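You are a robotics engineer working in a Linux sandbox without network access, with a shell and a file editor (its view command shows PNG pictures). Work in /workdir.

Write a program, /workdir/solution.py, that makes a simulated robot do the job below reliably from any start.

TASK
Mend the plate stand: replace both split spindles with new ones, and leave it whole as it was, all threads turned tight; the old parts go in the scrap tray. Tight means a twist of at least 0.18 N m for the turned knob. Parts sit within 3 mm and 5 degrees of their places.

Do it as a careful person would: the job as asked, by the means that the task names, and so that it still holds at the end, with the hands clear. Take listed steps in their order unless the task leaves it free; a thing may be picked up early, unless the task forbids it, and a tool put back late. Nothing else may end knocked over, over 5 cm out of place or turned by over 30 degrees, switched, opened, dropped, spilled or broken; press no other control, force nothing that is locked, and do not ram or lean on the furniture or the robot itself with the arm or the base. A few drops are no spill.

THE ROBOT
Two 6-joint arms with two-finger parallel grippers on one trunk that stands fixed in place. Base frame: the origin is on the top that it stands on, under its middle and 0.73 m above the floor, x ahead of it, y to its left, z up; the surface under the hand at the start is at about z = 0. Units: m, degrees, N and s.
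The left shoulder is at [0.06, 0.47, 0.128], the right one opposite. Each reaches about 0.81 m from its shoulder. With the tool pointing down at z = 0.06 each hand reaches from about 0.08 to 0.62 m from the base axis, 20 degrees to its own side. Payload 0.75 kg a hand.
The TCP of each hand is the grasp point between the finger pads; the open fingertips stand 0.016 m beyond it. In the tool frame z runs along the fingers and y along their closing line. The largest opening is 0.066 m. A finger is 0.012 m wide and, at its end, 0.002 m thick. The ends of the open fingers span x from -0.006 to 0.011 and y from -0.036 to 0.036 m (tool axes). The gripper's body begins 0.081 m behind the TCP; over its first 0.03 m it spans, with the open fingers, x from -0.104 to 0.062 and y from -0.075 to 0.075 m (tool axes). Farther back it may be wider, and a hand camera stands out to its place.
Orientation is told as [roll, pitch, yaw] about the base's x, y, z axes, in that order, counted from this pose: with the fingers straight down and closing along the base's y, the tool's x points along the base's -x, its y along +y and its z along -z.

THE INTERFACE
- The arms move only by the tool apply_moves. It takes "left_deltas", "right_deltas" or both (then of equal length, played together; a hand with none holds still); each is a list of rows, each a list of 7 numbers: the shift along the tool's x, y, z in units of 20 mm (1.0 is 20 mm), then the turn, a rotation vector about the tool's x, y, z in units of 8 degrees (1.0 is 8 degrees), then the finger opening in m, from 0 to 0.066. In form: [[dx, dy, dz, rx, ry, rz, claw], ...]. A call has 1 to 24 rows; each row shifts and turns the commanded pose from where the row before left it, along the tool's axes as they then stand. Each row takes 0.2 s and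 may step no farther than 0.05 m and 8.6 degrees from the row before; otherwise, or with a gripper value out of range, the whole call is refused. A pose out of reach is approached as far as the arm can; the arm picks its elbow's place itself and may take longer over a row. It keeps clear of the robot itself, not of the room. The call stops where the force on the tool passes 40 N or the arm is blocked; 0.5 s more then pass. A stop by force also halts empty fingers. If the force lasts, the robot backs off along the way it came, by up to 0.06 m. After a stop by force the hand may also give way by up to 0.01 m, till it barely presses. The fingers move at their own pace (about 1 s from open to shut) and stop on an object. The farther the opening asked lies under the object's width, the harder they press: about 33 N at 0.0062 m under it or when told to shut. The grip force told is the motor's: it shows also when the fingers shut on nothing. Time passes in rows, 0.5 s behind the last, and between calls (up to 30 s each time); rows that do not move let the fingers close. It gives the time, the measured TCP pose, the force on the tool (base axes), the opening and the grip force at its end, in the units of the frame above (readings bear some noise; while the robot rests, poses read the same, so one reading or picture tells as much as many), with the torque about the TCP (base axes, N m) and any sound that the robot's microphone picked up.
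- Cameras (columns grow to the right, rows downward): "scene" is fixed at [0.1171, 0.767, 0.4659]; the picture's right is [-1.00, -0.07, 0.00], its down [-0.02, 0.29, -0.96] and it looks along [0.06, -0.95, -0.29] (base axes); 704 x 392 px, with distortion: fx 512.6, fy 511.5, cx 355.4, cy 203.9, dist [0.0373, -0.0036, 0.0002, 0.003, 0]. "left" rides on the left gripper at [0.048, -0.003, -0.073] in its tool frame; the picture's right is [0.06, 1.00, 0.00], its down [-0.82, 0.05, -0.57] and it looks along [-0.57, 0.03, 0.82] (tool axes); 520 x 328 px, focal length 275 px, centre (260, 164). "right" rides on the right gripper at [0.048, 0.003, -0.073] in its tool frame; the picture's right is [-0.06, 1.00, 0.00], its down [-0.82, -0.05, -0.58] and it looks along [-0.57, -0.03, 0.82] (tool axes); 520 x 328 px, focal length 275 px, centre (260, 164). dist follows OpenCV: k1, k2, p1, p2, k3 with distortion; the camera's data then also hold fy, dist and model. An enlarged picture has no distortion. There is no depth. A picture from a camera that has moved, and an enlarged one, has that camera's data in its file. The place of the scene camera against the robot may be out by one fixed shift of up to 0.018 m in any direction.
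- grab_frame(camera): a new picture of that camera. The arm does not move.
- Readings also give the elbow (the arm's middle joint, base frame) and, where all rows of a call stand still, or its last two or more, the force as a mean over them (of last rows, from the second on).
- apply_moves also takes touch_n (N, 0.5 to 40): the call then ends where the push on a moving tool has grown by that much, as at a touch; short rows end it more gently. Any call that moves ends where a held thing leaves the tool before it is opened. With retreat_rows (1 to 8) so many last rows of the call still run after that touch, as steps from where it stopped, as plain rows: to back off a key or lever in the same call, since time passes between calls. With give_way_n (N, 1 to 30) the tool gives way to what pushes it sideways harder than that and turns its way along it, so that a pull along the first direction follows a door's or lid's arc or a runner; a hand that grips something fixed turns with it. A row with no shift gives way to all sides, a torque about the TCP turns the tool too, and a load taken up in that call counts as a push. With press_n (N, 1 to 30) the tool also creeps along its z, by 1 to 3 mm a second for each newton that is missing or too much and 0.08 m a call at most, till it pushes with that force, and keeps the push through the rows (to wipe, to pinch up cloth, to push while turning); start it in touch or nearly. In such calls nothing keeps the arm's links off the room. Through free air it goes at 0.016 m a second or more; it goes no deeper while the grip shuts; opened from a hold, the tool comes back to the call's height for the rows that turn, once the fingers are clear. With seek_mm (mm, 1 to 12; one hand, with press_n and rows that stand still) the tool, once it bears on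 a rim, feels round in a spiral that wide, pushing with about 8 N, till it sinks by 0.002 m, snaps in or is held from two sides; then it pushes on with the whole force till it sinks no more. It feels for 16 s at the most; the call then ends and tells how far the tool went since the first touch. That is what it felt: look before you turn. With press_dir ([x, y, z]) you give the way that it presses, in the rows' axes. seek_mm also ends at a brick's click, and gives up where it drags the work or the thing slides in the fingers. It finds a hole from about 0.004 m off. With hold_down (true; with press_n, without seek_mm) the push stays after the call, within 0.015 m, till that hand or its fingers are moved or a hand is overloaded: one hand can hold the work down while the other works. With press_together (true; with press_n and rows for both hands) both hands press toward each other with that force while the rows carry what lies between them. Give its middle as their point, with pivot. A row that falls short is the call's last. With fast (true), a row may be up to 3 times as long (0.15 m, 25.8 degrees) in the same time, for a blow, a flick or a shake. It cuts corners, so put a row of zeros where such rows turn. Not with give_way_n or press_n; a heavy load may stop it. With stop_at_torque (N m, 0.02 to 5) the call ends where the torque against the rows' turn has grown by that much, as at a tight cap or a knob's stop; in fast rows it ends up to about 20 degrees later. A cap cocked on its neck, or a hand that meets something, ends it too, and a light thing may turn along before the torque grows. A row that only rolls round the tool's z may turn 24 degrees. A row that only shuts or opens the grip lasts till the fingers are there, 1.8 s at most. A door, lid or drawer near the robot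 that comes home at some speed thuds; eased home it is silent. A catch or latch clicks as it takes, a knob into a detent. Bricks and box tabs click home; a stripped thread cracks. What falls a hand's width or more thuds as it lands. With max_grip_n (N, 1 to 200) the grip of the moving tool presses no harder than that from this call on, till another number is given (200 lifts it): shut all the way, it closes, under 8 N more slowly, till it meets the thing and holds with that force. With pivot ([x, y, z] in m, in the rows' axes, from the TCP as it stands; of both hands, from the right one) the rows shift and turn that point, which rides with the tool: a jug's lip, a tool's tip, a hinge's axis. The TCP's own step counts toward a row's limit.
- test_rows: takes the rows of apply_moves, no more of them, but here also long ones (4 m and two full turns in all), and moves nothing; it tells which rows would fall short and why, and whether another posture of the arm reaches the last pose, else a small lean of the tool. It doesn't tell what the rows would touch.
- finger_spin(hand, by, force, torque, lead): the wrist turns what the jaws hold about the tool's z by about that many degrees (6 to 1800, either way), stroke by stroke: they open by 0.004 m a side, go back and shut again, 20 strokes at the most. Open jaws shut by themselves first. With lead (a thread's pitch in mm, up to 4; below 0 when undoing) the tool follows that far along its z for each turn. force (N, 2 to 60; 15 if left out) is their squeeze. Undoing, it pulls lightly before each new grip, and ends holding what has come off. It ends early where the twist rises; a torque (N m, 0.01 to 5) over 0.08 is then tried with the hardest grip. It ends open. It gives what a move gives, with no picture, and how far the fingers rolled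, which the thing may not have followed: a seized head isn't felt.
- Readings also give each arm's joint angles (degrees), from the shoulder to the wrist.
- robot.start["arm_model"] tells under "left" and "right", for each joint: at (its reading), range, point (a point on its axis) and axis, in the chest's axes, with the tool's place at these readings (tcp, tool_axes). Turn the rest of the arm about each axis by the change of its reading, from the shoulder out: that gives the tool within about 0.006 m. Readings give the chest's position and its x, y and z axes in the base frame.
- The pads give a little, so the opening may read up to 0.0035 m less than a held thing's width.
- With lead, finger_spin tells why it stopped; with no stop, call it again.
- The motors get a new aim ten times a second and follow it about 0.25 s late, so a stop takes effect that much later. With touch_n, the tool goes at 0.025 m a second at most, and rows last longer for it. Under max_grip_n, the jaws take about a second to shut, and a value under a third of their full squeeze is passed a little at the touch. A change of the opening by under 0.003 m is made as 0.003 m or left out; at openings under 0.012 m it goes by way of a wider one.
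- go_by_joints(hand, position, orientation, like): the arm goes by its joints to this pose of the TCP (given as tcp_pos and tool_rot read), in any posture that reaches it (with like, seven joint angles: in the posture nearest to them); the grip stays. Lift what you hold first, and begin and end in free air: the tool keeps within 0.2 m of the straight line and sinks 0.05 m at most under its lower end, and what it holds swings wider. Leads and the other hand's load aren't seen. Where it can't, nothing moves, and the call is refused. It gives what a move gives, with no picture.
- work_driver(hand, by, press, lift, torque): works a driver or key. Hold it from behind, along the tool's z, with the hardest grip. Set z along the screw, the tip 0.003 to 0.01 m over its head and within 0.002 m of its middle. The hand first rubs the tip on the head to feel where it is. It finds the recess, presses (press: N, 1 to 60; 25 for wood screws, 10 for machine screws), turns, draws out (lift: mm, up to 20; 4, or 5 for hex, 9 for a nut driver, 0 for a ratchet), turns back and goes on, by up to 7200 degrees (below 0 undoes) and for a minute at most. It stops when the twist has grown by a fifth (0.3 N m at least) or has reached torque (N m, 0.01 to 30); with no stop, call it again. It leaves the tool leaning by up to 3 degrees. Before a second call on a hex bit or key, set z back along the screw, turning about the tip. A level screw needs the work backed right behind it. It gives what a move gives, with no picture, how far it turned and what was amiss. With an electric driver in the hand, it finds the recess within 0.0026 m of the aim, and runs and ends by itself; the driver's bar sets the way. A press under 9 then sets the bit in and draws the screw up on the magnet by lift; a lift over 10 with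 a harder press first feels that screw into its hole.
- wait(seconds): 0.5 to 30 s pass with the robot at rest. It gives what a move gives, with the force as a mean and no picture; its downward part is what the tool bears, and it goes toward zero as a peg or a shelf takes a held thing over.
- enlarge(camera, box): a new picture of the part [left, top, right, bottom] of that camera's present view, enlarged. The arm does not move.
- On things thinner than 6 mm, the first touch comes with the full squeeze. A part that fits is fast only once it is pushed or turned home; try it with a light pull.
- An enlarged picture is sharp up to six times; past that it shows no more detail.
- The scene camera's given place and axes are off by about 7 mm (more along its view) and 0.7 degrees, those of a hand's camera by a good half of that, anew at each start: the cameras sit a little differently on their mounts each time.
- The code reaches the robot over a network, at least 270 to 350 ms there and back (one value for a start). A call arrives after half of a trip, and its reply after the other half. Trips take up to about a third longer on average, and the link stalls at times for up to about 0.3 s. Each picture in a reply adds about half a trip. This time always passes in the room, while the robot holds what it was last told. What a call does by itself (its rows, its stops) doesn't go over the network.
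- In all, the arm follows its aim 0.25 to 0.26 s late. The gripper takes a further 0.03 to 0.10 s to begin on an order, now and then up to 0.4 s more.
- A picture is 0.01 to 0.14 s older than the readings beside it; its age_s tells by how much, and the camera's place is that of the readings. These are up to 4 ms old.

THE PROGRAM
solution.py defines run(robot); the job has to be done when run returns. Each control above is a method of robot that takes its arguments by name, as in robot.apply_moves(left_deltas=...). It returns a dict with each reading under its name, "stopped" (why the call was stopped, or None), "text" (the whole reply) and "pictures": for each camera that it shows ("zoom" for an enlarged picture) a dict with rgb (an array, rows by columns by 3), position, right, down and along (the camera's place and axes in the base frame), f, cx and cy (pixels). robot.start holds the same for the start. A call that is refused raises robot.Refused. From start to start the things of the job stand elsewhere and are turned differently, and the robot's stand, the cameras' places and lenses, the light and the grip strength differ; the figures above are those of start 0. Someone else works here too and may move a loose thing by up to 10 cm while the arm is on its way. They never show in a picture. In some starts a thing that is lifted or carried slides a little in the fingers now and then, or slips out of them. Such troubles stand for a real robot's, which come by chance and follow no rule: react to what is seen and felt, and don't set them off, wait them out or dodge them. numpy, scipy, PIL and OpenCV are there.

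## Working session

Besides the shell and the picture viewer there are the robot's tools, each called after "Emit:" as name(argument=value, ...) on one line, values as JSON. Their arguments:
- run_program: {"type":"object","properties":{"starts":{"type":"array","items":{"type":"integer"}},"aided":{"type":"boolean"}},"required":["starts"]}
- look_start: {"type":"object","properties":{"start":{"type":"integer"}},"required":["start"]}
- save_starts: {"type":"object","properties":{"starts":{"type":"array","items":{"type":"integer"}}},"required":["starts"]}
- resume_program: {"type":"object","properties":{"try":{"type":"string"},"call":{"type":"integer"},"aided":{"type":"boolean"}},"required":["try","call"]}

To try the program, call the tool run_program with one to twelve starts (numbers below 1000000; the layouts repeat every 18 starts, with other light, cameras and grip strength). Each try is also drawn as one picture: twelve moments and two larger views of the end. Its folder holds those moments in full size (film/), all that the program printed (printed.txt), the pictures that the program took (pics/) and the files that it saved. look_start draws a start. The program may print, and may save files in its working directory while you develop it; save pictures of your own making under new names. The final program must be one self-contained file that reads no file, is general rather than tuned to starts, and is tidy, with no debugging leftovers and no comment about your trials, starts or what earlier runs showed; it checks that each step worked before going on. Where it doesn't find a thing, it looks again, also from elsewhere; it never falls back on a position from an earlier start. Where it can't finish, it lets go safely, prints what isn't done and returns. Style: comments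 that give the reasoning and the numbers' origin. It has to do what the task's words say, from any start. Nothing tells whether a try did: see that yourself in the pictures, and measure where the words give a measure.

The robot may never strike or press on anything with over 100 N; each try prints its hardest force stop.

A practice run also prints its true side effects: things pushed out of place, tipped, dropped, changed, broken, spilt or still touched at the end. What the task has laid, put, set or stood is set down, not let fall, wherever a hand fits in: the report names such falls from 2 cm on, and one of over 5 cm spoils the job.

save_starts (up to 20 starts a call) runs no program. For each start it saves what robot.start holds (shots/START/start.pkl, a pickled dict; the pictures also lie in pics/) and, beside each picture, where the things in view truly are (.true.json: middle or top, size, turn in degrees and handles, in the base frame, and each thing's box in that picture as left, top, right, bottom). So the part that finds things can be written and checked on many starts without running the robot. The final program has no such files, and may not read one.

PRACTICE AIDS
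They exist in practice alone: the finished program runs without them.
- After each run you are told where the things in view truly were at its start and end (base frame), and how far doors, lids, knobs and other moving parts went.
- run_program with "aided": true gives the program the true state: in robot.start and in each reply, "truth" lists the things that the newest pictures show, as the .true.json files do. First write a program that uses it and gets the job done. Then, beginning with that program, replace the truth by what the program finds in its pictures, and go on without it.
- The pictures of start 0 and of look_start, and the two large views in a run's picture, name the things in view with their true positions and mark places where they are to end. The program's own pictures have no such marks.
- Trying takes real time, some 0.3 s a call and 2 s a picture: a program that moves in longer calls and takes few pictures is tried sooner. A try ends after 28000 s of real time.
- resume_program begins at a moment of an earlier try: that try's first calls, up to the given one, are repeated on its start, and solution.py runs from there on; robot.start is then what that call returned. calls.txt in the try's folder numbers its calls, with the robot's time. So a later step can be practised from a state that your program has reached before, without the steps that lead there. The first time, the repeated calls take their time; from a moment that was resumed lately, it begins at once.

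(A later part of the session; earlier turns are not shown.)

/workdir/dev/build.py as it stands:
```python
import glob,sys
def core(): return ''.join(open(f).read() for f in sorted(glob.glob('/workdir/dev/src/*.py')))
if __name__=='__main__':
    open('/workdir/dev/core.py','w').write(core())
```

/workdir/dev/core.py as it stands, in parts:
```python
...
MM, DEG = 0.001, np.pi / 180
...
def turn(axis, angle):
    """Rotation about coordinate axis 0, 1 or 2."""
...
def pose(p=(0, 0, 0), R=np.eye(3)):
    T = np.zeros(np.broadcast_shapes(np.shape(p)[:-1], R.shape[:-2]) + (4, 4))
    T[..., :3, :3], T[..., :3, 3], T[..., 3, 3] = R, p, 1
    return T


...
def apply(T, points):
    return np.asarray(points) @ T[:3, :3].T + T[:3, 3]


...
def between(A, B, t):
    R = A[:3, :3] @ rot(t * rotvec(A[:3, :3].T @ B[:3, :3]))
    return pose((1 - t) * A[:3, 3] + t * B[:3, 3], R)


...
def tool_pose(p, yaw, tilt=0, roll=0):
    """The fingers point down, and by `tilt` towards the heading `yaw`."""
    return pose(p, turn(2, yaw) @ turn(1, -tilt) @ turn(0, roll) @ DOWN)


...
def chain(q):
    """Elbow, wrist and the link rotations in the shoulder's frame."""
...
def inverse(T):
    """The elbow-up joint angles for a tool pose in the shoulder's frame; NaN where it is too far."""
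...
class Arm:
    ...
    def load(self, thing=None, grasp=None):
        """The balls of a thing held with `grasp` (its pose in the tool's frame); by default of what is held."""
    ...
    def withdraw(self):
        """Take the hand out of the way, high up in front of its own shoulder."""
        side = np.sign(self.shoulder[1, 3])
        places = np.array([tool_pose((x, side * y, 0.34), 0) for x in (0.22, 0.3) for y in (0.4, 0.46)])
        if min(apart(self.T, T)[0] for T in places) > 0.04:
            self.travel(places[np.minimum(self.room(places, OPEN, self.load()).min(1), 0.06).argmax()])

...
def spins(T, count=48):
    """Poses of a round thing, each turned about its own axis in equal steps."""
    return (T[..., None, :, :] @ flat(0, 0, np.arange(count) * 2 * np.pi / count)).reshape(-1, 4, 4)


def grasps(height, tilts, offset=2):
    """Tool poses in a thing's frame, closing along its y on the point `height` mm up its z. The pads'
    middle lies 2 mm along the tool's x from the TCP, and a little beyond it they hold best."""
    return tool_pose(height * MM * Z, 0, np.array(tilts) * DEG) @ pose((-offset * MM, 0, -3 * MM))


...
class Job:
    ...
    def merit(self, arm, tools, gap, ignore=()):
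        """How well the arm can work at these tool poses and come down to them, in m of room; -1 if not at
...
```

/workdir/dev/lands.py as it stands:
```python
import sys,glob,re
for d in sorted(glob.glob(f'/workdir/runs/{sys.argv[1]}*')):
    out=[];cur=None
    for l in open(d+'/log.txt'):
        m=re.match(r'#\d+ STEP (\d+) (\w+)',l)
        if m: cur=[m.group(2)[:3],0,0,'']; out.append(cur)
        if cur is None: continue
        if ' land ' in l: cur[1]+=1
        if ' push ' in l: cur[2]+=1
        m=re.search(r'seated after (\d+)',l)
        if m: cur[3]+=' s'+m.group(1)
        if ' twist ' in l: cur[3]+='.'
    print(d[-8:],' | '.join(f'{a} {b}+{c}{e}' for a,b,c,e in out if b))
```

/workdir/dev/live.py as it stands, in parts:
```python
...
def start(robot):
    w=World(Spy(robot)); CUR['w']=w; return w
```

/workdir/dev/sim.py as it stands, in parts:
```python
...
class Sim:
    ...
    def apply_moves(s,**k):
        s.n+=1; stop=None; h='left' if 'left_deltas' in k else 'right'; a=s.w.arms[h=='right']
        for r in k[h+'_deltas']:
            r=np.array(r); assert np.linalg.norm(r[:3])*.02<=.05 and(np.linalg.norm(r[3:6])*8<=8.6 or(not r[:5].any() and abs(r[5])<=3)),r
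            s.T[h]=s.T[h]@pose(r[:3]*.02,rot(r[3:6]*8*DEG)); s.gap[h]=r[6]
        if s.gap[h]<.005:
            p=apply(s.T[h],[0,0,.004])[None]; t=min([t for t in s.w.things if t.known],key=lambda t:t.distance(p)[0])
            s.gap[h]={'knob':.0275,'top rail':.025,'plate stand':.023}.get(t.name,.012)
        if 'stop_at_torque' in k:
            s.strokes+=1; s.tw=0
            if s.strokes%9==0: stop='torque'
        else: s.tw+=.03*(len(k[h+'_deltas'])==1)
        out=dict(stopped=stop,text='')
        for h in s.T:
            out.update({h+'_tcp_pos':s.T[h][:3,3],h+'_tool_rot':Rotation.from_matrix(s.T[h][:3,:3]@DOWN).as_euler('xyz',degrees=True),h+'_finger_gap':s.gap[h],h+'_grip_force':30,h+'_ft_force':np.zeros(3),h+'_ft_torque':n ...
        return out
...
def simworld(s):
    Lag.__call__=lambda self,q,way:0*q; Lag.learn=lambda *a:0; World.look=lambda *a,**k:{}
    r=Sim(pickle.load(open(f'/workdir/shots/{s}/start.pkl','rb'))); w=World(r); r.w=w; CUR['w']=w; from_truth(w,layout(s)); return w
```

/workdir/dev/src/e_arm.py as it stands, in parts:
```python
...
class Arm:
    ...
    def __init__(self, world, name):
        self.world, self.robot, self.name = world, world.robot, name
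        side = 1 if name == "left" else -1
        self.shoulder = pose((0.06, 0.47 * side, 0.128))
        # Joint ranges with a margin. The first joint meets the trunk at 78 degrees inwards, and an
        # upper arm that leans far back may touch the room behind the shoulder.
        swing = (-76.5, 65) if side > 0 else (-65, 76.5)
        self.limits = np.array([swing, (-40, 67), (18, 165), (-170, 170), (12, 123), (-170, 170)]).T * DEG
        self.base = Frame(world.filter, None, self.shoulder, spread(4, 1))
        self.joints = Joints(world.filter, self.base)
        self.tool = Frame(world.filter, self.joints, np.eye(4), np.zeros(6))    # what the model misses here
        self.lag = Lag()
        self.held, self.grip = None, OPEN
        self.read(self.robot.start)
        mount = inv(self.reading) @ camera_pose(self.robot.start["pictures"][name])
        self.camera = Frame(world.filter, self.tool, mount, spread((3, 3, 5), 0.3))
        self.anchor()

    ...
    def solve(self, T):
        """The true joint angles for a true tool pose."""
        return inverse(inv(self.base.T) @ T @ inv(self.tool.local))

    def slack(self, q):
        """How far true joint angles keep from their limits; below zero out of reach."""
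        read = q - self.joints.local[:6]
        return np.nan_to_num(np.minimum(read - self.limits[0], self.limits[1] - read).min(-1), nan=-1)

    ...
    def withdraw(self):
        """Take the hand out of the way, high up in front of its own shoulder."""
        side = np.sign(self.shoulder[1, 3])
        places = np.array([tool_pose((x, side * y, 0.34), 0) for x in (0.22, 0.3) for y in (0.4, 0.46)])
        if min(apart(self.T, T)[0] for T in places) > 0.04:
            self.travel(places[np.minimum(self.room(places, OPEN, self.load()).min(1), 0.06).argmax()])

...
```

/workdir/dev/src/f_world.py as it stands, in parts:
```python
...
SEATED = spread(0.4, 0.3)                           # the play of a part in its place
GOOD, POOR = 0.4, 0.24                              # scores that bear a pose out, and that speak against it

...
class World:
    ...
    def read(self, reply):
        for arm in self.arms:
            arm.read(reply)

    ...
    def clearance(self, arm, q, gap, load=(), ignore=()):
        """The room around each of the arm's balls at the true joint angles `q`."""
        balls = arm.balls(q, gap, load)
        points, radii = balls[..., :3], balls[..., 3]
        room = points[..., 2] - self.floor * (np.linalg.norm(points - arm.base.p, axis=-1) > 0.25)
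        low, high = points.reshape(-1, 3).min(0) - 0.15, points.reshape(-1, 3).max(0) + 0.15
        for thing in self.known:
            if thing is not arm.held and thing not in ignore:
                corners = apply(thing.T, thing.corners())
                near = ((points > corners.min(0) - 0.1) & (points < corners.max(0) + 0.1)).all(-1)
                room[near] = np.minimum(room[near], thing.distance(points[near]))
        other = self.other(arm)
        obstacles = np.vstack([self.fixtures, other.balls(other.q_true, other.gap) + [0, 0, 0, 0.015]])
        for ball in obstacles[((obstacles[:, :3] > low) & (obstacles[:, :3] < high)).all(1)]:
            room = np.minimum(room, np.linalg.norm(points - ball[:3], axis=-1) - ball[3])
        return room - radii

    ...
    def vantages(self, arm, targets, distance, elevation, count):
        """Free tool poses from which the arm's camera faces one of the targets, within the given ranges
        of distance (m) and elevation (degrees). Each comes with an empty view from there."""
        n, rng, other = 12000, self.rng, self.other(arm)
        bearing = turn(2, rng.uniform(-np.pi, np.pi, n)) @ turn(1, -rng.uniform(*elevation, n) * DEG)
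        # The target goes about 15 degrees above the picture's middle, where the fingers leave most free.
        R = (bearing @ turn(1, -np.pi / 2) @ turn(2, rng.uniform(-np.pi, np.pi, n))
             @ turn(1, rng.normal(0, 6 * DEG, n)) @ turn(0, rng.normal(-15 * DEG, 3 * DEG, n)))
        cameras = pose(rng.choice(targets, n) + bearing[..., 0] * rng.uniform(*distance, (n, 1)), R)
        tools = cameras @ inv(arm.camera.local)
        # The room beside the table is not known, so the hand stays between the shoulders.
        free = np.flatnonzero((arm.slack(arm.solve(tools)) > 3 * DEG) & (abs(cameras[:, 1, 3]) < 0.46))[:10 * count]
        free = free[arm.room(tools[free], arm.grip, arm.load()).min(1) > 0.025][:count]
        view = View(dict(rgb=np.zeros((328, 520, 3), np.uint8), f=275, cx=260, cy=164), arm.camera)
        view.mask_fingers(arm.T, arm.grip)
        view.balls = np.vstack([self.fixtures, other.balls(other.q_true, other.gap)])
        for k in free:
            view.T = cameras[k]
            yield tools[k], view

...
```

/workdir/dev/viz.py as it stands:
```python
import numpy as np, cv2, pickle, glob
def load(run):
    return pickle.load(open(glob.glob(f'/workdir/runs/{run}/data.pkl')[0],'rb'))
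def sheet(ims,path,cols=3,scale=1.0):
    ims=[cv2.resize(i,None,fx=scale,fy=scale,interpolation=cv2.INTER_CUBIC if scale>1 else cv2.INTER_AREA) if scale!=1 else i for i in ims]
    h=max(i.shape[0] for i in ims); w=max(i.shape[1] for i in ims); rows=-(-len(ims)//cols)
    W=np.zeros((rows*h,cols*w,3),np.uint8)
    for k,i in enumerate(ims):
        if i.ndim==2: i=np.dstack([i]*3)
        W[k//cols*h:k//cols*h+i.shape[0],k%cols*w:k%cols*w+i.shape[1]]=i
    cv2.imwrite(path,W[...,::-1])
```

View /workdir/runs/041_start200/film.png

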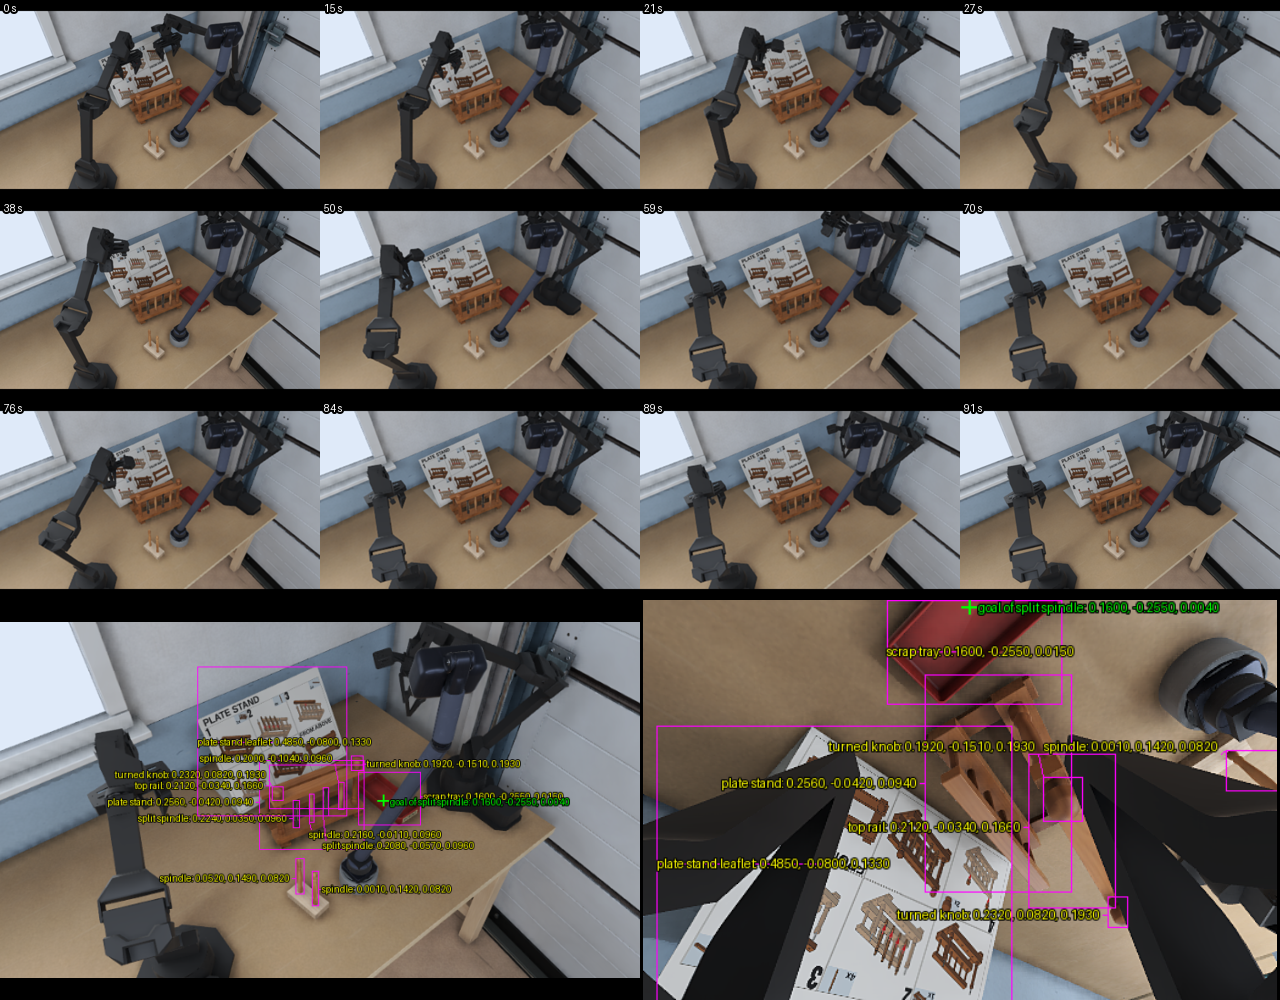

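```bash
cd /workdir; tail -n 4 runs/041_start200/calls.txt | cut -c1-300; grep -a '#20' runs/041_start200/log.txt; cd dev; export OPENBLAS_NUM_THREADS=1; python3 - <<'E'
from sim import *
w,n,m=load(sorted(glob.glob('/workdir/runs/041_start200/v*.gz'))[-1])
a=w.arms[1]; print(a.q/DEG, apply(a.shoulder,chain(a.q)[0]))
for d in sorted(glob.glob('/workdir/runs/040*')):
    E=[]
    for f in sorted(glob.glob(d+'/[vs]*.gz'))[::3]:
        w,n,m=load(f); E.append([np.r_[apply(a.shoulder,chain(a.q)[0]),a.q[:2]/DEG] for a in w.arms])
    E=np.array(E); print(d[-3:],E[E[:,0,1].argmax(),0],E[E[:,1,1].argmin(),1],E[:,:,0].min(0))
E
grep -l "leant" /workdir/runs/*/log.txt /workdir/runs/*/printed.txt
```

```text
19 84.2 s apply_moves
20 87.8 s apply_moves
21 89.2 s apply_moves
22 90.7 s apply_moves
   #20 87.8 right  [0.1826, -0.3107, 0.3176] F [12.4, -6.0, 3.6] [0.06, -0.05, 0.01] gap 0.066 0.1 ['the right upper arm leant on something, up to 46 N', 'hardest press of base, trunk or arm so far: 45 N', 'stopped in row 12 (right hand): the arm was blocked (upper arm on something outside); the commanded pose is now the measured one']
[ 24.08 -30.47  96.28   0.97 115.23  23.59] [-0.03 -0.51  0.42]
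100 [  0.01   0.57   0.41 -63.4  -31.86] [ -0.04  -0.52   0.41  26.16 -32.45] [-0.04 -0.04]
101 [ -0.04   0.52   0.41 -25.16 -32.27] [ -0.04  -0.52   0.41  25.36 -32.26] [-0.04 -0.04]
102 [ -0.04   0.51   0.41 -24.46 -31.78] [ -0.04  -0.51   0.42  24.1  -31.48] [-0.04 -0.04]
103 [ -0.04   0.51   0.41 -24.27 -31.86] [ -0.04  -0.51   0.42  23.19 -31.08] [-0.04 -0.04]
104 [ 0.18  0.5   0.41 16.01 12.89] [  0.03  -0.54   0.43  66.04 -24.82] [ 0.   -0.04]
105 [ -0.04   0.52   0.41 -23.87 -32.71] [ -0.04  -0.52   0.41  27.16 -32.63] [-0.04 -0.04]
106 [ -0.04   0.52   0.41 -25.26 -32.02] [ -0.03  -0.52   0.42  26.09 -31.08] [-0.04 -0.04]
107 [ -0.04   0.51   0.41 -22.24 -32.45] [  0.02  -0.48   0.43  17.64 -19.74] [-0.04  0.02]
109 [ -0.04   0.52   0.41 -25.97 -33.08] [  0.02  -0.48   0.43  17.5  -19.98] [-0.04  0.02]
110 [ -0.04   0.51   0.41 -23.88 -31.73] [ -0.04  -0.51   0.41  23.24 -32.25] [-0.04 -0.04]
111 [ -0.04   0.52   0.41 -25.35 -32.4 ] [ -0.04  -0.52   0.41  24.78 -32.02] [-0.04 -0.04]
113 [ 0.18  0.5   0.41 15.94 12.88] [ -0.04  -0.52   0.41  24.76 -32.  ] [ 0.01 -0.04]
/workdir/runs/041_start200/log.txt
/workdir/runs/005_start6/printed.txt
```

```bash
cd /workdir/dev; python3 - <<'E'
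from viz import *
ims=[cv2.imread(f'/workdir/shots/{s}/pics/000_scene.png')[...,::-1] for s in range(18)]
sheet([np.clip(i*1.25,0,255).astype(np.uint8) for i in ims],'/workdir/pics/a.jpg',cols=4,scale=.7)
E
```

```text
(no output)
```

View /workdir/pics/a.jpg

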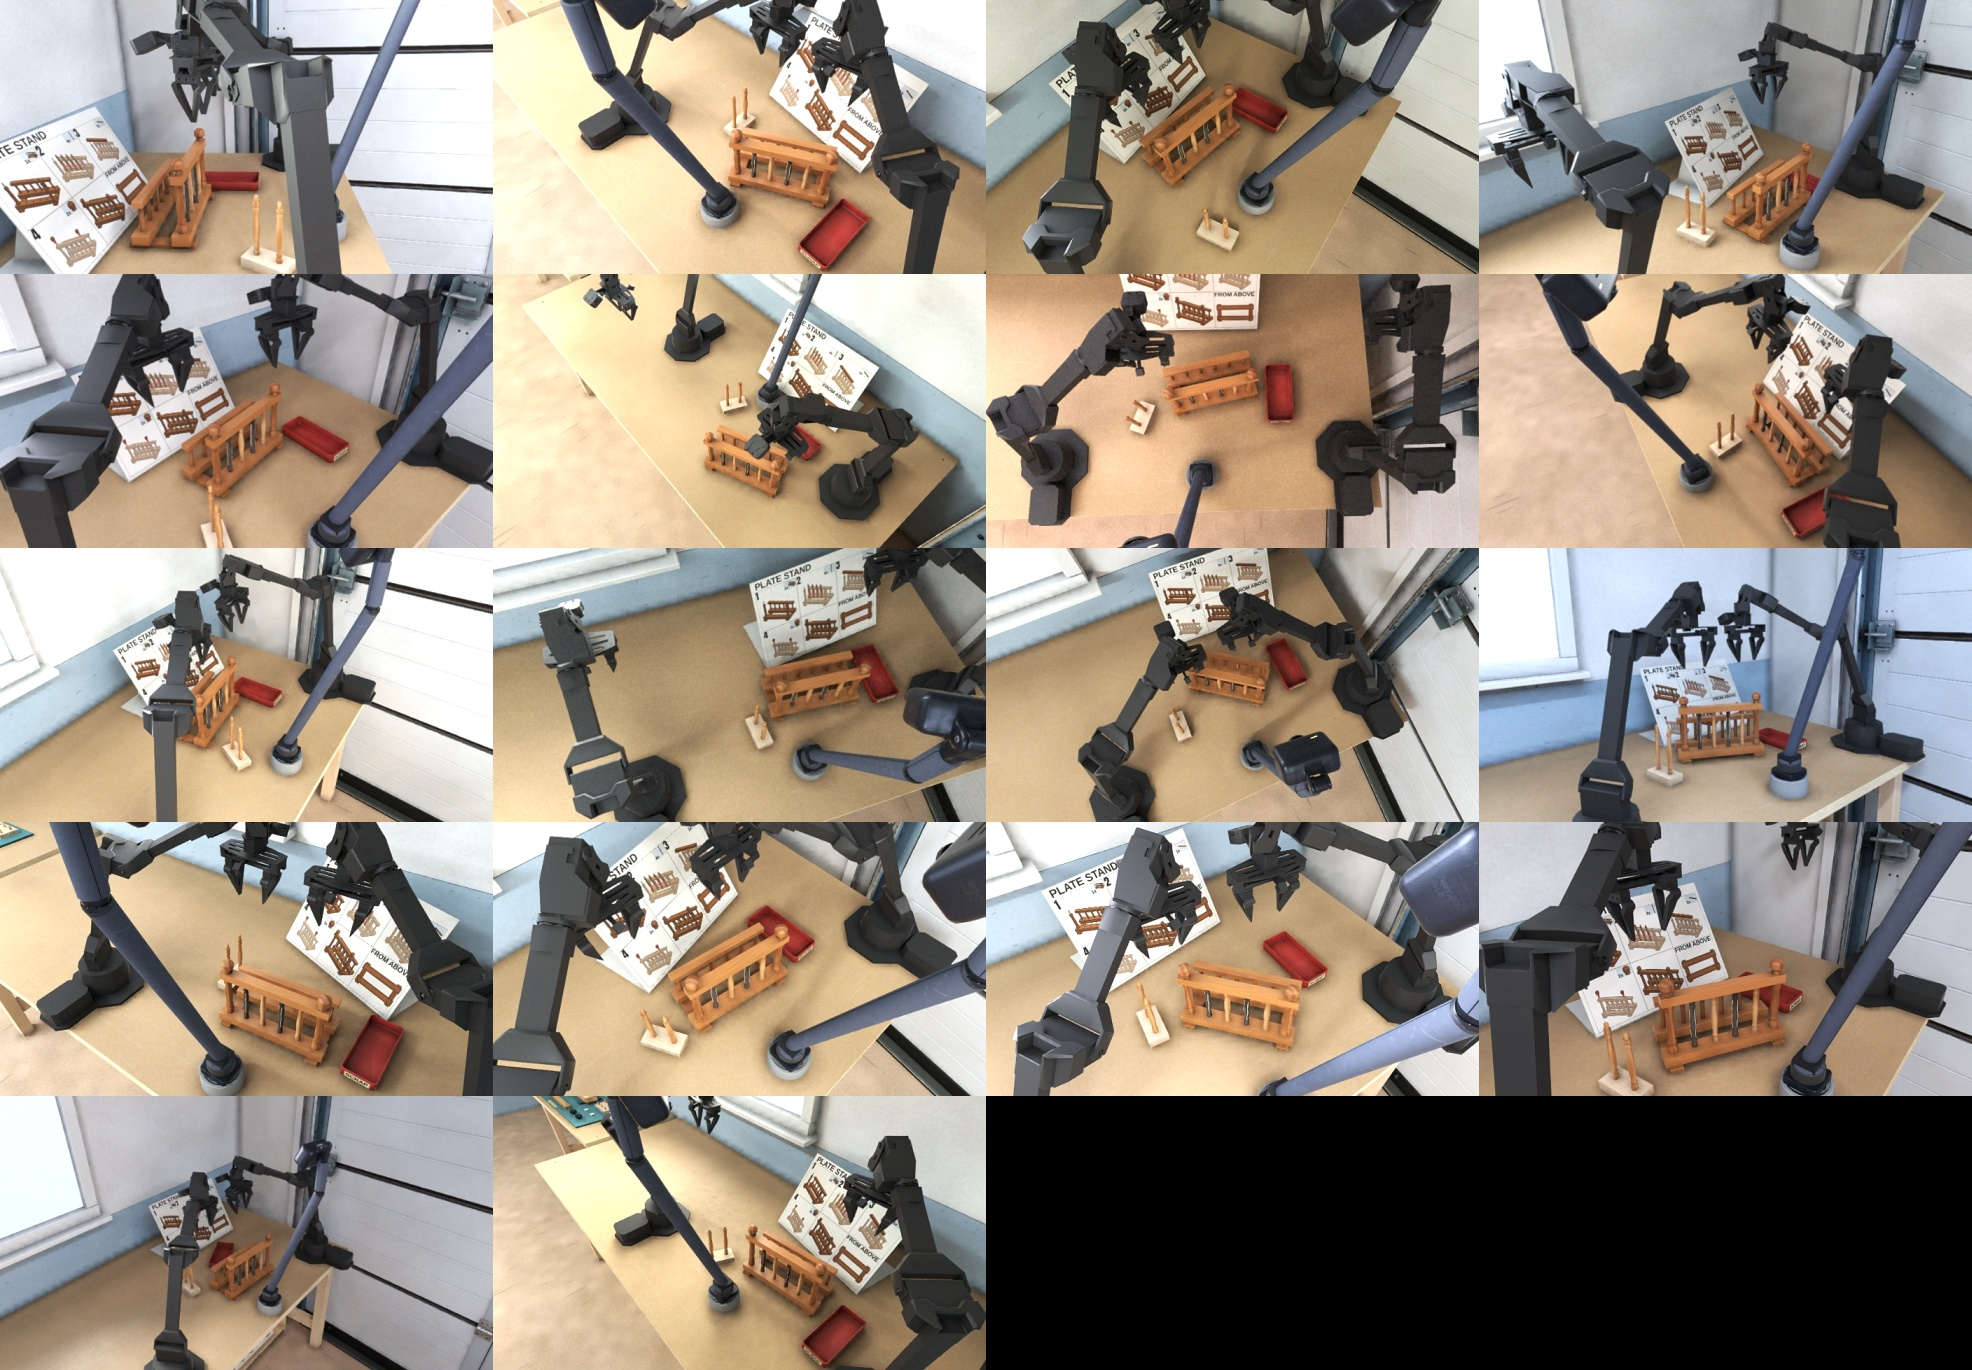

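```bash
cd /workdir; grep -a -B3 -A2 "leant" runs/005_start6/printed.txt | cut -c1-420 | head -30; cd dev;  python3 - <<'E'
from sim import *
a=pose((0.06,-.47,.128))
for s in range(18):
    st=pickle.load(open(f'/workdir/shots/{s}/start.pkl','rb')); print(s,st['left_elbow'],st['right_elbow'],st['left_tcp_pos'],st['right_tcp_pos'])
E
```

```text
  47.4 L left cmd [0.28 0.44 0.3 ] [0. 0. 0.] at [0.2851, 0.5634, 0.325] [3.7, 5.3, 6.3] F [-4.5, -3.1, -6.9] [-0.04, 0.03, 0.1] gap 0.066 0.0  
  52.6 L right cmd [ 0.3542 -0.1652  0.2802] [-17.1  -9.6 172.4] at [0.3552, -0.1694, 0.2772] [-16.1, -9.7, 171.6] F [-6.8, -5.8, -4.4] [-0.03, -0.08, -0.12] gap 0.066 0.1  
  57.1 L right cmd [ 0.1854 -0.2413  0.2815] [ -7.6 -23.2  54.9] at [0.1868, -0.2412, 0.2795] [-8.5, -23.1, 55.6] F [2.9, 3.7, 3.2] [0.06, 0.02, 0.08] gap 0.066 0.0  
  59.5 L right cmd [ 0.2954 -0.1076  0.275 ] [ 18.7 -13.1  67.4] at [0.2961, -0.1108, 0.2708] [17.7, -12.0, 67.3] F [-5.8, -5.4, -4.6] [-0.08, -0.03, -0.1] gap 0.066 0.1  ['the right upper arm leant on something, up to 9 N']
  62.2 L right cmd [ 0.2944 -0.1702  0.2511] [-10.7 -17.8 113.6] at [0.2955, -0.1682, 0.2456] [-9.6, -16.7, 113.2] F [4.3, 4.9, 4.0] [-0.03, 0.11, -0.06] gap 0.066 0.1  
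  65.9 L right cmd [ 0.1626 -0.1324  0.3199] [ 1.4 -9.7 23.9] at [0.1675, -0.136, 0.3126] [0.2, -10.2, 27.1] F [-0.6, -6.6, -5.9] [0.09, 0.01, 0.1] gap 0.066 0.0  ["right hand out of reach, approached as far as the arm can: row 11 (row 11: the arm would meet the robot's body; short by 0.005 m and 3.0 degrees)"]
0 [0.1242, 0.361, 0.4071] [0.1281, -0.3528, 0.402] [0.2604, 0.1274, 0.3276] [0.2625, -0.1203, 0.3279]
1 [0.155, 0.3019, 0.3662] [0.1399, -0.3309, 0.3881] [0.2769, 0.0861, 0.3273] [0.2698, -0.1033, 0.3276]
2 [0.135, 0.34, 0.3951] [0.1399, -0.3289, 0.387] [0.268, 0.111, 0.3272] [0.2698, -0.1021, 0.3275]
3 [0.0181, 0.47, 0.431] [0.1062, -0.4168, 0.4261] [0.3005, 0.4702, 0.3238] [0.2881, -0.2065, 0.3283]
4 [0.1319, 0.3841, 0.4129] [0.1301, -0.3478, 0.4001] [0.3078, 0.1753, 0.328] [0.2642, -0.117, 0.3281]
5 [0.0701, 0.4631, 0.4339] [0.0181, -0.47, 0.4311] [0.2874, 0.305, 0.3591] [0.3002, -0.4704, 0.3241]
6 [0.143, 0.3259, 0.3851] [0.018, -0.47, 0.431] [0.2717, 0.1004, 0.327] [0.3004, -0.4702, 0.3241]
7 [0.1441, 0.3241, 0.3832] [0.1251, -0.393, 0.4171] [0.2724, 0.0988, 0.3275] [0.3027, -0.1831, 0.3284]
8 [0.1501, 0.311, 0.373] [0.1289, -0.388, 0.4141] [0.2751, 0.0903, 0.3272] [0.3057, -0.1783, 0.3282]
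9 [0.0191, 0.47, 0.431] [0.093, -0.445, 0.4311] [0.3001, 0.4699, 0.3248] [0.3154, -0.2757, 0.3283]
10 [0.1263, 0.3568, 0.4042] [0.1591, -0.293, 0.3571] [0.2622, 0.1241, 0.3275] [0.2773, -0.08, 0.327]
11 [0.1379, 0.334, 0.391] [0.1408, -0.3281, 0.3869] [0.2693, 0.1062, 0.3275] [0.2705, -0.1013, 0.3277]
12 [0.14, 0.3301, 0.3881] [0.1382, -0.334, 0.3911] [0.2705, 0.1038, 0.3274] [0.2684, -0.1059, 0.3272]
13 [0.134, 0.382, 0.4121] [0.154, -0.302, 0.365] [0.3093, 0.1736, 0.328] [0.2759, -0.0848, 0.3269]
14 [0.158, 0.2961, 0.3591] [0.119, -0.369, 0.4109] [0.2815, 0.0772, 0.3271] [0.2561, -0.1337, 0.3276]
15 [0.133, 0.3441, 0.3971] [0.0191, -0.47, 0.4311] [0.2664, 0.1139, 0.3274] [0.3006, -0.4694, 0.3242]
16 [0.159, 0.293, 0.357] [0.1251, -0.3588, 0.4059] [0.278, 0.0807, 0.327] [0.2606, -0.1259, 0.3275]
17 [0.0179, 0.4701, 0.4311] [0.0882, -0.438, 0.4311] [0.3, 0.4693, 0.3238] [0.2724, -0.2266, 0.3289]
```

```bash
cd /workdir/dev;  python3 - <<'E'
from sim import *
sh=pose((0.06,-.47,.128))
def P(p,r): return pose(p,Rotation.from_euler('xyz',r,degrees=True).as_matrix()@DOWN)
L=[P([0.3552,-0.1694,0.2772],[-16.1,-9.7,171.6]),P([0.1868,-0.2412,0.2795],[-8.5,-23.1,55.6]),P([0.2961,-0.1108,0.2708],[17.7,-12.0,67.3])]
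for A,B in zip(L,L[1:]):
    for t in np.linspace(0,1,5):
        q=inverse(inv(sh)@between(A,B,t)); print(apply(sh,chain(q)[0])*1000,q/DEG)
q=inverse(inv(sh)@tool_pose((0.1826,-0.3107,0.3176),0)); print(apply(sh,chain(q)[0])*1000,q/DEG)
E
cat t14.py; tail -n 30 /workdir/runs/041_start200/film/../calls.txt | head -2; ls /workdir/runs/041_start200/
```

```text
[ 143.17 -407.16  415.63] [  37.07    8.61   71.66   18.11   94.42 -130.9 ]
[  83.44 -450.93  432.44] [  39.13   -5.64   89.84   17.5    82.2  -102.6 ]
[  34.93 -495.13  431.87] [ 45.08 -17.97 102.54  11.29  73.8  -68.36]
[  13.87 -539.59  422.33] [ 56.46 -27.15 110.    -1.34  72.02 -26.52]
[  27.51 -570.54  415.12] [ 72.09 -31.51 112.68 -14.86  79.25  18.49]
[  27.51 -570.54  415.12] [ 72.09 -31.51 112.68 -14.86  79.25  18.49]
[  30.65 -524.24  427.66] [ 61.58 -22.94 105.78  -3.28  77.46   4.02]
[  54.57 -477.67  433.8 ] [ 54.7  -13.07  96.98   6.37  79.8   -7.07]
[  91.08 -432.71  430.06] [ 50.19  -2.18  85.9   14.17  85.18 -14.97]
[ 135.31 -388.59  413.13] [ 47.23   9.94  71.67  20.74  93.16 -19.83]
[   9.04 -536.21  422.31] [ 52.42 -27.16  98.7    0.   108.46  52.42]
from sim import *
import sys,resource
builtins.LOG=lambda *a:print('  ',np.array(a[1:])*[1000,1000,1,1000,1000]) if a[0] in('slide',) else None
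for s in map(int,sys.argv[1:]):
    w=simworld(s); j=Job(w); t0=time.time(); print('layout',s)
    ch=j.choose
    def choose(thing,*a,**k):
        t=time.time(); arm,g=ch(thing,*a,**k); T=thing.T@g; print(f'   {thing.name[:5]} {arm.name[0]} {angle(T[:3,2],-Z)/DEG:.0f} m{j.merit(arm,T[None],a[-2],[thing])[0]*1000:.0f}',end=';'); return arm,g
    j.choose=choose; w.floor=0
    steps=[(j.unscrew,0),(j.unscrew,1),(j.lift_rail,),(j.scrap,w.row[0]),(j.scrap,w.row[2])]+([(j.insert,w.spares[0],0),(j.insert,w.spares[1],2)] if w.block.known else [])+[(j.replace_rail,),(j.screw_on,0),(j.screw_on,1)]
    for f,*a in steps:
        try: f(*a)
        except Trouble as e: print('\n   TROUBLE',f.__name__,e); break
    print('\n   calls',w.robot.n,'cpu %.0f'%(time.time()-t0),'rss',resource.getrusage(0).ru_maxrss//1000)
1 14.9 s apply_moves
2 21.2 s apply_moves
calls.txt
film
film.png
log.txt
o0000.jpg
o0006.jpg
o0007.jpg
o0013.jpg
o0018.jpg
pics
printed.txt
solution.py
truth.jsonl
v0000.gz
v0006.gz
v0007.gz
v0013.gz
v0018.gz
```

```bash
cd /workdir/dev; export OPENBLAS_NUM_THREADS=1; python3 - <<'E'
p='/workdir/dev/src/f_world.py'; s=open(p).read()
s=s.replace('''        room = points[..., 2] - self.floor * (np.linalg.norm(points - arm.base.p, axis=-1) > 0.25)
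''','''        room = points[..., 2] - self.floor * (np.linalg.norm(points - arm.base.p, axis=-1) > 0.25)
        room = np.minimum(room, WALLS - abs(points[..., 1]))
''')
s=s.replace('''GOOD, POOR =''','''WALLS = 0.585                                       # a wall may stand this far to the side, just past a shoulder
GOOD, POOR =''')
s=s.replace('''        # The room beside the table is not known, so the hand stays between the shoulders.
''','')
s=s.replace("(arm.slack(arm.solve(tools)) > 3 * DEG) & (abs(cameras[:, 1, 3]) < 0.46))","arm.slack(arm.solve(tools)) > 3 * DEG)")
open(p,'w').write(s)
p='/workdir/dev/src/e_arm.py'; s=open(p).read()
s=s.replace("for x in (0.22, 0.3) for y in (0.4, 0.46)])","for x in (0.3, 0.25) for y in (0.44, 0.4)])")
s=s.replace('''        # Joint ranges with a margin. The first joint meets the trunk at 78 degrees inwards, and an
        # upper arm that leans far back may touch the room behind the shoulder.
''','''        # Joint ranges with a margin. The first joint meets the trunk at 78 degrees inwards.
''')
open(p,'w').write(s)
p='/workdir/dev/t14.py'; s=open(p).read()
s=s.replace('w.block.known','w.block.placed'); open(p,'w').write(s)
p='/workdir/dev/sim.py'; s=open(p).read()
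s=s.replace('[t for t in s.w.things if t.known]','s.w.known'); open(p,'w').write(s)
E
python3 build.py; (python3 t14.py 0 1 2 3 4 5 6 7 8 > /tmp/a0.txt 2>&1 & python3 t14.py 9 10 11 12 13 14 15 16 17 > /tmp/a1.txt 2>&1; wait); cat /tmp/a0.txt /tmp/a1.txt | grep -v calls | cut -c1-250
```

```text
layout 0
   top r r 0 m13;   old s r 50 m7;   old s r 55 m10;   new s l 15 m14;   new s r 40 m14;   top r r 0 m11;   knob l 0 m13;   knob r 0 m13;
layout 1
   [ 38.87  11.97 -17.02  81.73  81.73]
   top r r 0 m14;   old s r 40 m8;   old s r 55 m11;   new s l 5 m14;   new s l 20 m14;   top r r 0 m11;   knob l 0 m13;   knob r 0 m13;
layout 2
   top r l 5 m13;   old s r 60 m11;   old s r 65 m8;   new s l 50 m13;   new s l 30 m14;   top r l 5 m11;   knob l 0 m13;   knob r 0 m13;
layout 3
   [ 31.28  12.21 -12.    73.23  71.73]
   top r l 30 m10;   old s r 55 m14;   old s r 55 m14;   new s l 10 m14;   new s r 50 m14;   top r l 30 m12;   knob l 0 m13;   knob r 0 m13;
layout 4
   top r r 0 m13;   old s r 35 m12;   old s r 55 m12;   new s l 10 m14;   new s l 25 m14;   top r r 0 m11;   knob l 0 m13;   knob r 0 m13;
layout 5
   top r l 25 m13;   old s l 65 m14;
   TROUBLE scrap no hand can take the old spindle where it has to go

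layout 6
   top r r 0 m14;   old s r 35 m8;   old s r 40 m11;   new s l 5 m14;   new s l 25 m14;   top r r 0 m11;   knob l 0 m13;   knob r 0 m13;
layout 7
   top r r 0 m14;   old s r 35 m8;   old s r 50 m12;   new s l 20 m13;   new s l 20 m14;   top r r 0 m11;   knob l 0 m13;   knob r 0 m13;
layout 8
   top r r 0 m14;   old s r 35 m8;   old s r 55 m10;   new s l 15 m14;   new s r 35 m14;   top r r 0 m11;   knob l 0 m13;   knob r 0 m13;
layout 9
   top r l 30 m11;   old s r 60 m13;   old s r 60 m14;   new s l 20 m14;   new s l 30 m14;   top r l 30 m12;   knob l 0 m13;   knob r 0 m13;
layout 10
   top r r 0 m13;   old s r 50 m12;   old s r 45 m14;   new s l 5 m14;   new s l 20 m14;   top r r 0 m11;   knob l 0 m13;   knob r 0 m13;
layout 11
   top r r 0 m12;   old s r 50 m9;   old s r 60 m13;   new s l 10 m14;   new s l 20 m14;   top r r 0 m11;   knob l 0 m13;   knob r 0 m13;
layout 12
   [ 5.71 -5.99 -5.05 25.07 25.07]
   top r r 15 m13;   old s r 55 m11;   old s r 55 m12;   new s l 10 m14;   new s r 55 m14;   top r l 30 m12;   knob l 0 m13;   knob r 0 m13;
layout 13
   top r r 0 m14;   old s r 55 m11;   old s r 35 m14;   new s l 0 m14;   new s l 20 m14;   top r r 0 m11;   knob l 0 m13;   knob r 0 m13;
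layout 14
   [19.57 -5.29  7.25 46.05 44.55]
   top r l 15 m12;   old s r 40 m14;   old s r 40 m14;   new s l 15 m14;   new s l 20 m14;   top r l 15 m11;   knob l 0 m13;   knob r 0 m13;
layout 15
   [10.72  3.63  4.67 29.24 27.74]
   top r r 0 m14;   old s r 45 m11;   old s r 55 m14;   new s l 0 m14;   new s l 15 m14;   top r r 0 m11;   knob l 0 m13;   knob r 0 m13;
layout 16
   [ 4.4   1.57 -4.17 25.01 17.72]
   top r r 15 m11;   old s r 45 m14;   old s r 35 m14;   new s l 10 m14;   new s r 50 m14;   top r r 15 m11;   knob l 0 m13;   knob r 0 m13;
layout 17
   [17.33  0.21 -7.51 36.22 34.91]
   top r l 30 m10;   old s r 55 m13;   old s r 55 m14;   new s l 25 m13;   new s l 25 m14;   top r l 30 m12;   knob l 0 m13;   knob r 0 m13;
```

```bash
cd /workdir/dev; export OPENBLAS_NUM_THREADS=1; cat > t37.py <<'E'
from sim import *
w=simworld(5); j=Job(w); w.floor=0
for t in(w.rail,*w.knobs): t.placed=False
for a in w.arms: a.withdraw()
tray=w.tray; tilts=np.arange(-85,86,5); holds=grasps(128,tilts)
for W in(.585,1):
  core.WALLS=W
  for side in(-1,1):
    for way in(-1,1):
        for slope in(7,13,20):
            L=pose((side*0.013,-way*0.076,0.011),turn(2,way*np.pi/2)@turn(1,np.pi/2-slope*DEG))
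            m=j.merit(w.arms[0],spins(tray.T@L)@holds[:,None],.029,[w.row[0]]).max(1)
            if m.max()>-1: print(W,side,way,slope,tilts[m>-1],(m[m>-1]*1000).round())
for k in(0,2):
    m=j.merit(w.arms[0],spins(w.row[k].T)@holds[:,None],.029,[w.row[k]]).max(1); print(k,tilts[m>-1])
E
python3 t37.py
```

```text
0.585 -1 -1 13 [55 60 65 70 75 80 85] [ 6. 10. 10. 12. 11. 10. 10.]
0.585 -1 -1 20 [40 45 50 55 60 65 70 75 80 85] [ 5. 10. 14. 14. 12. 12. 11. 10. 12. 11.]
0.585 -1 1 13 [-80 -75  70  80  85] [5. 5. 5. 5. 5.]
0.585 -1 1 20 [-85 -80 -75 -70 -65  65  70  75  80  85] [8. 8. 8. 8. 8. 8. 8. 8. 8. 8.]
0.585 1 -1 20 [35 40 45 50 55 60 70 75] [ 8. 11.  9.  8.  8.  8.  8.  8.]
1 -1 -1 13 [55 60 65 70 75 80 85] [ 6. 10. 10. 12. 11. 10. 10.]
1 -1 -1 20 [40 45 50 55 60 65 70 75 80 85] [ 5. 10. 14. 14. 12. 12. 11. 10. 12. 11.]
1 -1 1 13 [-80 -75 -65 -60  65  70  80  85] [5. 5. 3. 3. 4. 5. 5. 5.]
1 -1 1 20 [-85 -80 -75 -70 -65 -60 -55 -50 -45  60  65  70  75  80  85] [8. 8. 8. 8. 8. 8. 8. 8. 8. 8. 8. 8. 8. 8. 8.]
1 1 -1 20 [35 40 45 50 55 60 70 75] [ 8. 11.  9.  8.  8.  8.  8.  8.]
1 1 1 13 [-55 -50] [4. 4.]
1 1 1 20 [-50 -45  55] [8. 9. 7.]
0 [-85 -80 -75 -70 -65 -60 -55 -50 -45 -40 -35 -30 -25 -20 -15 -10  -5   0   5  10  15  20  25  30  35  40  45  50  55  60  65  70  75  80  85]
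2 [-85 -80 -75 -70 -65 -60 -55 -50 -45 -40 -35 -30 -25 -20 -15 -10  -5   0   5  10  15  20  25  30  35  40  45  50  55  60  65  70  75  80  85]
```

```bash
cd /workdir/dev; export OPENBLAS_NUM_THREADS=1; python3 lands.py 040 | cut -c1-220 | tail -n 40; grep -a -E "regrip|twist|seated" ../runs/040_start100/log.txt | cut -c1-90 | head -48
```

```text
start100 ins 1+1 | ins 2+1 | rep 2+3 | scr 1+0 s8..... | scr 1+0 s8..
start101 ins 1+1 | ins 2+1 | rep 1+5 | scr 4+0 s8. | scr 2+0 s8....
start102 ins 1+1 | ins 2+2
start103 ins 1+1 | ins 1+1 | rep 1+5 | scr 2+0 s8.. | scr 1+0 s8..
start104 ins 9+0
start105 ins 1+1 | ins 1+2 | rep 2+4 | scr 2+0 s8. | scr 1+0 s8.
start106 ins 1+1 | ins 3+1 | rep 3+4 | scr 1+0 s8...... | scr 1+0 s8.
start107 ins 1+1 | ins 1+2 | rep 1+4 | scr 1+0 s8. | scr 1+0 s8......
start109 ins 1+1 | ins 1+1 | rep 1+4 | scr 1+0 s8. | scr 1+0 s8.....
start110 ins 1+1 | ins 1+2 | rep 1+4 | scr 2+1 s8. | scr 1+0 s8...
start111 ins 8+2 | ins 1+1
start113 ins 1+1 | ins 1+1 | rep 2+8 | scr 1+0 s8. | scr 1+0 s8....
#36 regrip 1.147 [2.46 0.32 0.63] 0.05
#44 regrip 1.8 [ 0.86 -0.21  4.99] 0.04
#51 regrip 2.63 [ 1.13 -0.32  0.91] 0.06
#58 regrip 3.293 [ 0.74 -1.83 -0.11] 0.07
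#64 regrip 4.121 [0.55 0.21 0.65] 0.08
#69 regrip 5.038 [ 1.61 -1.94  1.59] 0.05
#75 regrip 5.584 [ 0.24 -0.49 -0.66] 0.05
#80 regrip 6.293 [ 1.3  -1.65  0.25] 0.08
#88 regrip 6.214 [ 0.1  -0.67  2.33] 0.06
#118 regrip 1.813 [-2.95 -0.95 -1.15] 0.07
#125 regrip 2.542 [-0.07  0.38  1.1 ] 0.08
#130 regrip 3.16 [-0.09  0.05  1.22] 0.11
#135 regrip 3.882 [0.59 0.82 1.44] 0.1
#141 regrip 4.699 [-0.22  0.78  0.66] 0.07
#146 regrip 5.252 [0.41 0.58 0.81] 0.08
#151 regrip 6.172 [-0.33 -0.35  0.67] 0.07
#156 regrip 6.582 [-0.33  0.97  1.08] 0.07
#162 regrip 6.937 [-0.84 -0.49 -0.07] 0.08
#453 regrip 6.056 [-1.95 -0.    0.18] -0.08
#461 regrip 5.447 [-1.75 -0.86  0.26] -0.03
#468 regrip 4.629 [-1.46  0.06  0.87] -0.06
#475 regrip 3.863 [-0.86 -0.85  0.07] -0.08
#482 regrip 3.101 [0.31 0.31 0.24] -0.14
#488 regrip 2.402 [-1.18 -0.53  1.03] -0.09
#495 regrip 1.676 [-1.08 -0.51 -0.57] -0.05
#502 regrip 0.844 [-0.68 -0.4   0.37] -0.08
#508 regrip 0.773 [-1.8  -3.74  1.39] -0.09
#512 seated after 8 [0.1  0.09 0.12 0.05 0.12 0.12 0.09 0.28]
#514 twist 0.29
#515 twist 0.25
#516 twist 0.12
#517 twist 0.24
#518 twist 0.54
#568 regrip 5.947 [-0.33  0.82 -1.42] -0.08
#575 regrip 5.538 [ 0.84 -0.82 -0.41] -0.13
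#582 regrip 4.706 [ 0.14  2.03 -0.81] -0.07
#591 regrip 4.145 [-0.02 -0.7  -0.45] -0.14
#597 regrip 3.368 [ 0.44 -1.73 -0.69] -0.09
#604 regrip 2.638 [ 0.4  -0.37 -1.23] -0.08
#610 regrip 1.983 [ 0.94 -0.06 -0.99] -0.09
#617 regrip 1.201 [ 0.55  1.02 -1.4 ] -0.06
#624 regrip 1.071 [ 0.48 -0.09  0.84] -0.07
#625 seated after 8 [0.09 0.14 0.14 0.09 0.14 0.1  0.03 0.11]
#627 twist 0.23
#628 twist 0.4
```

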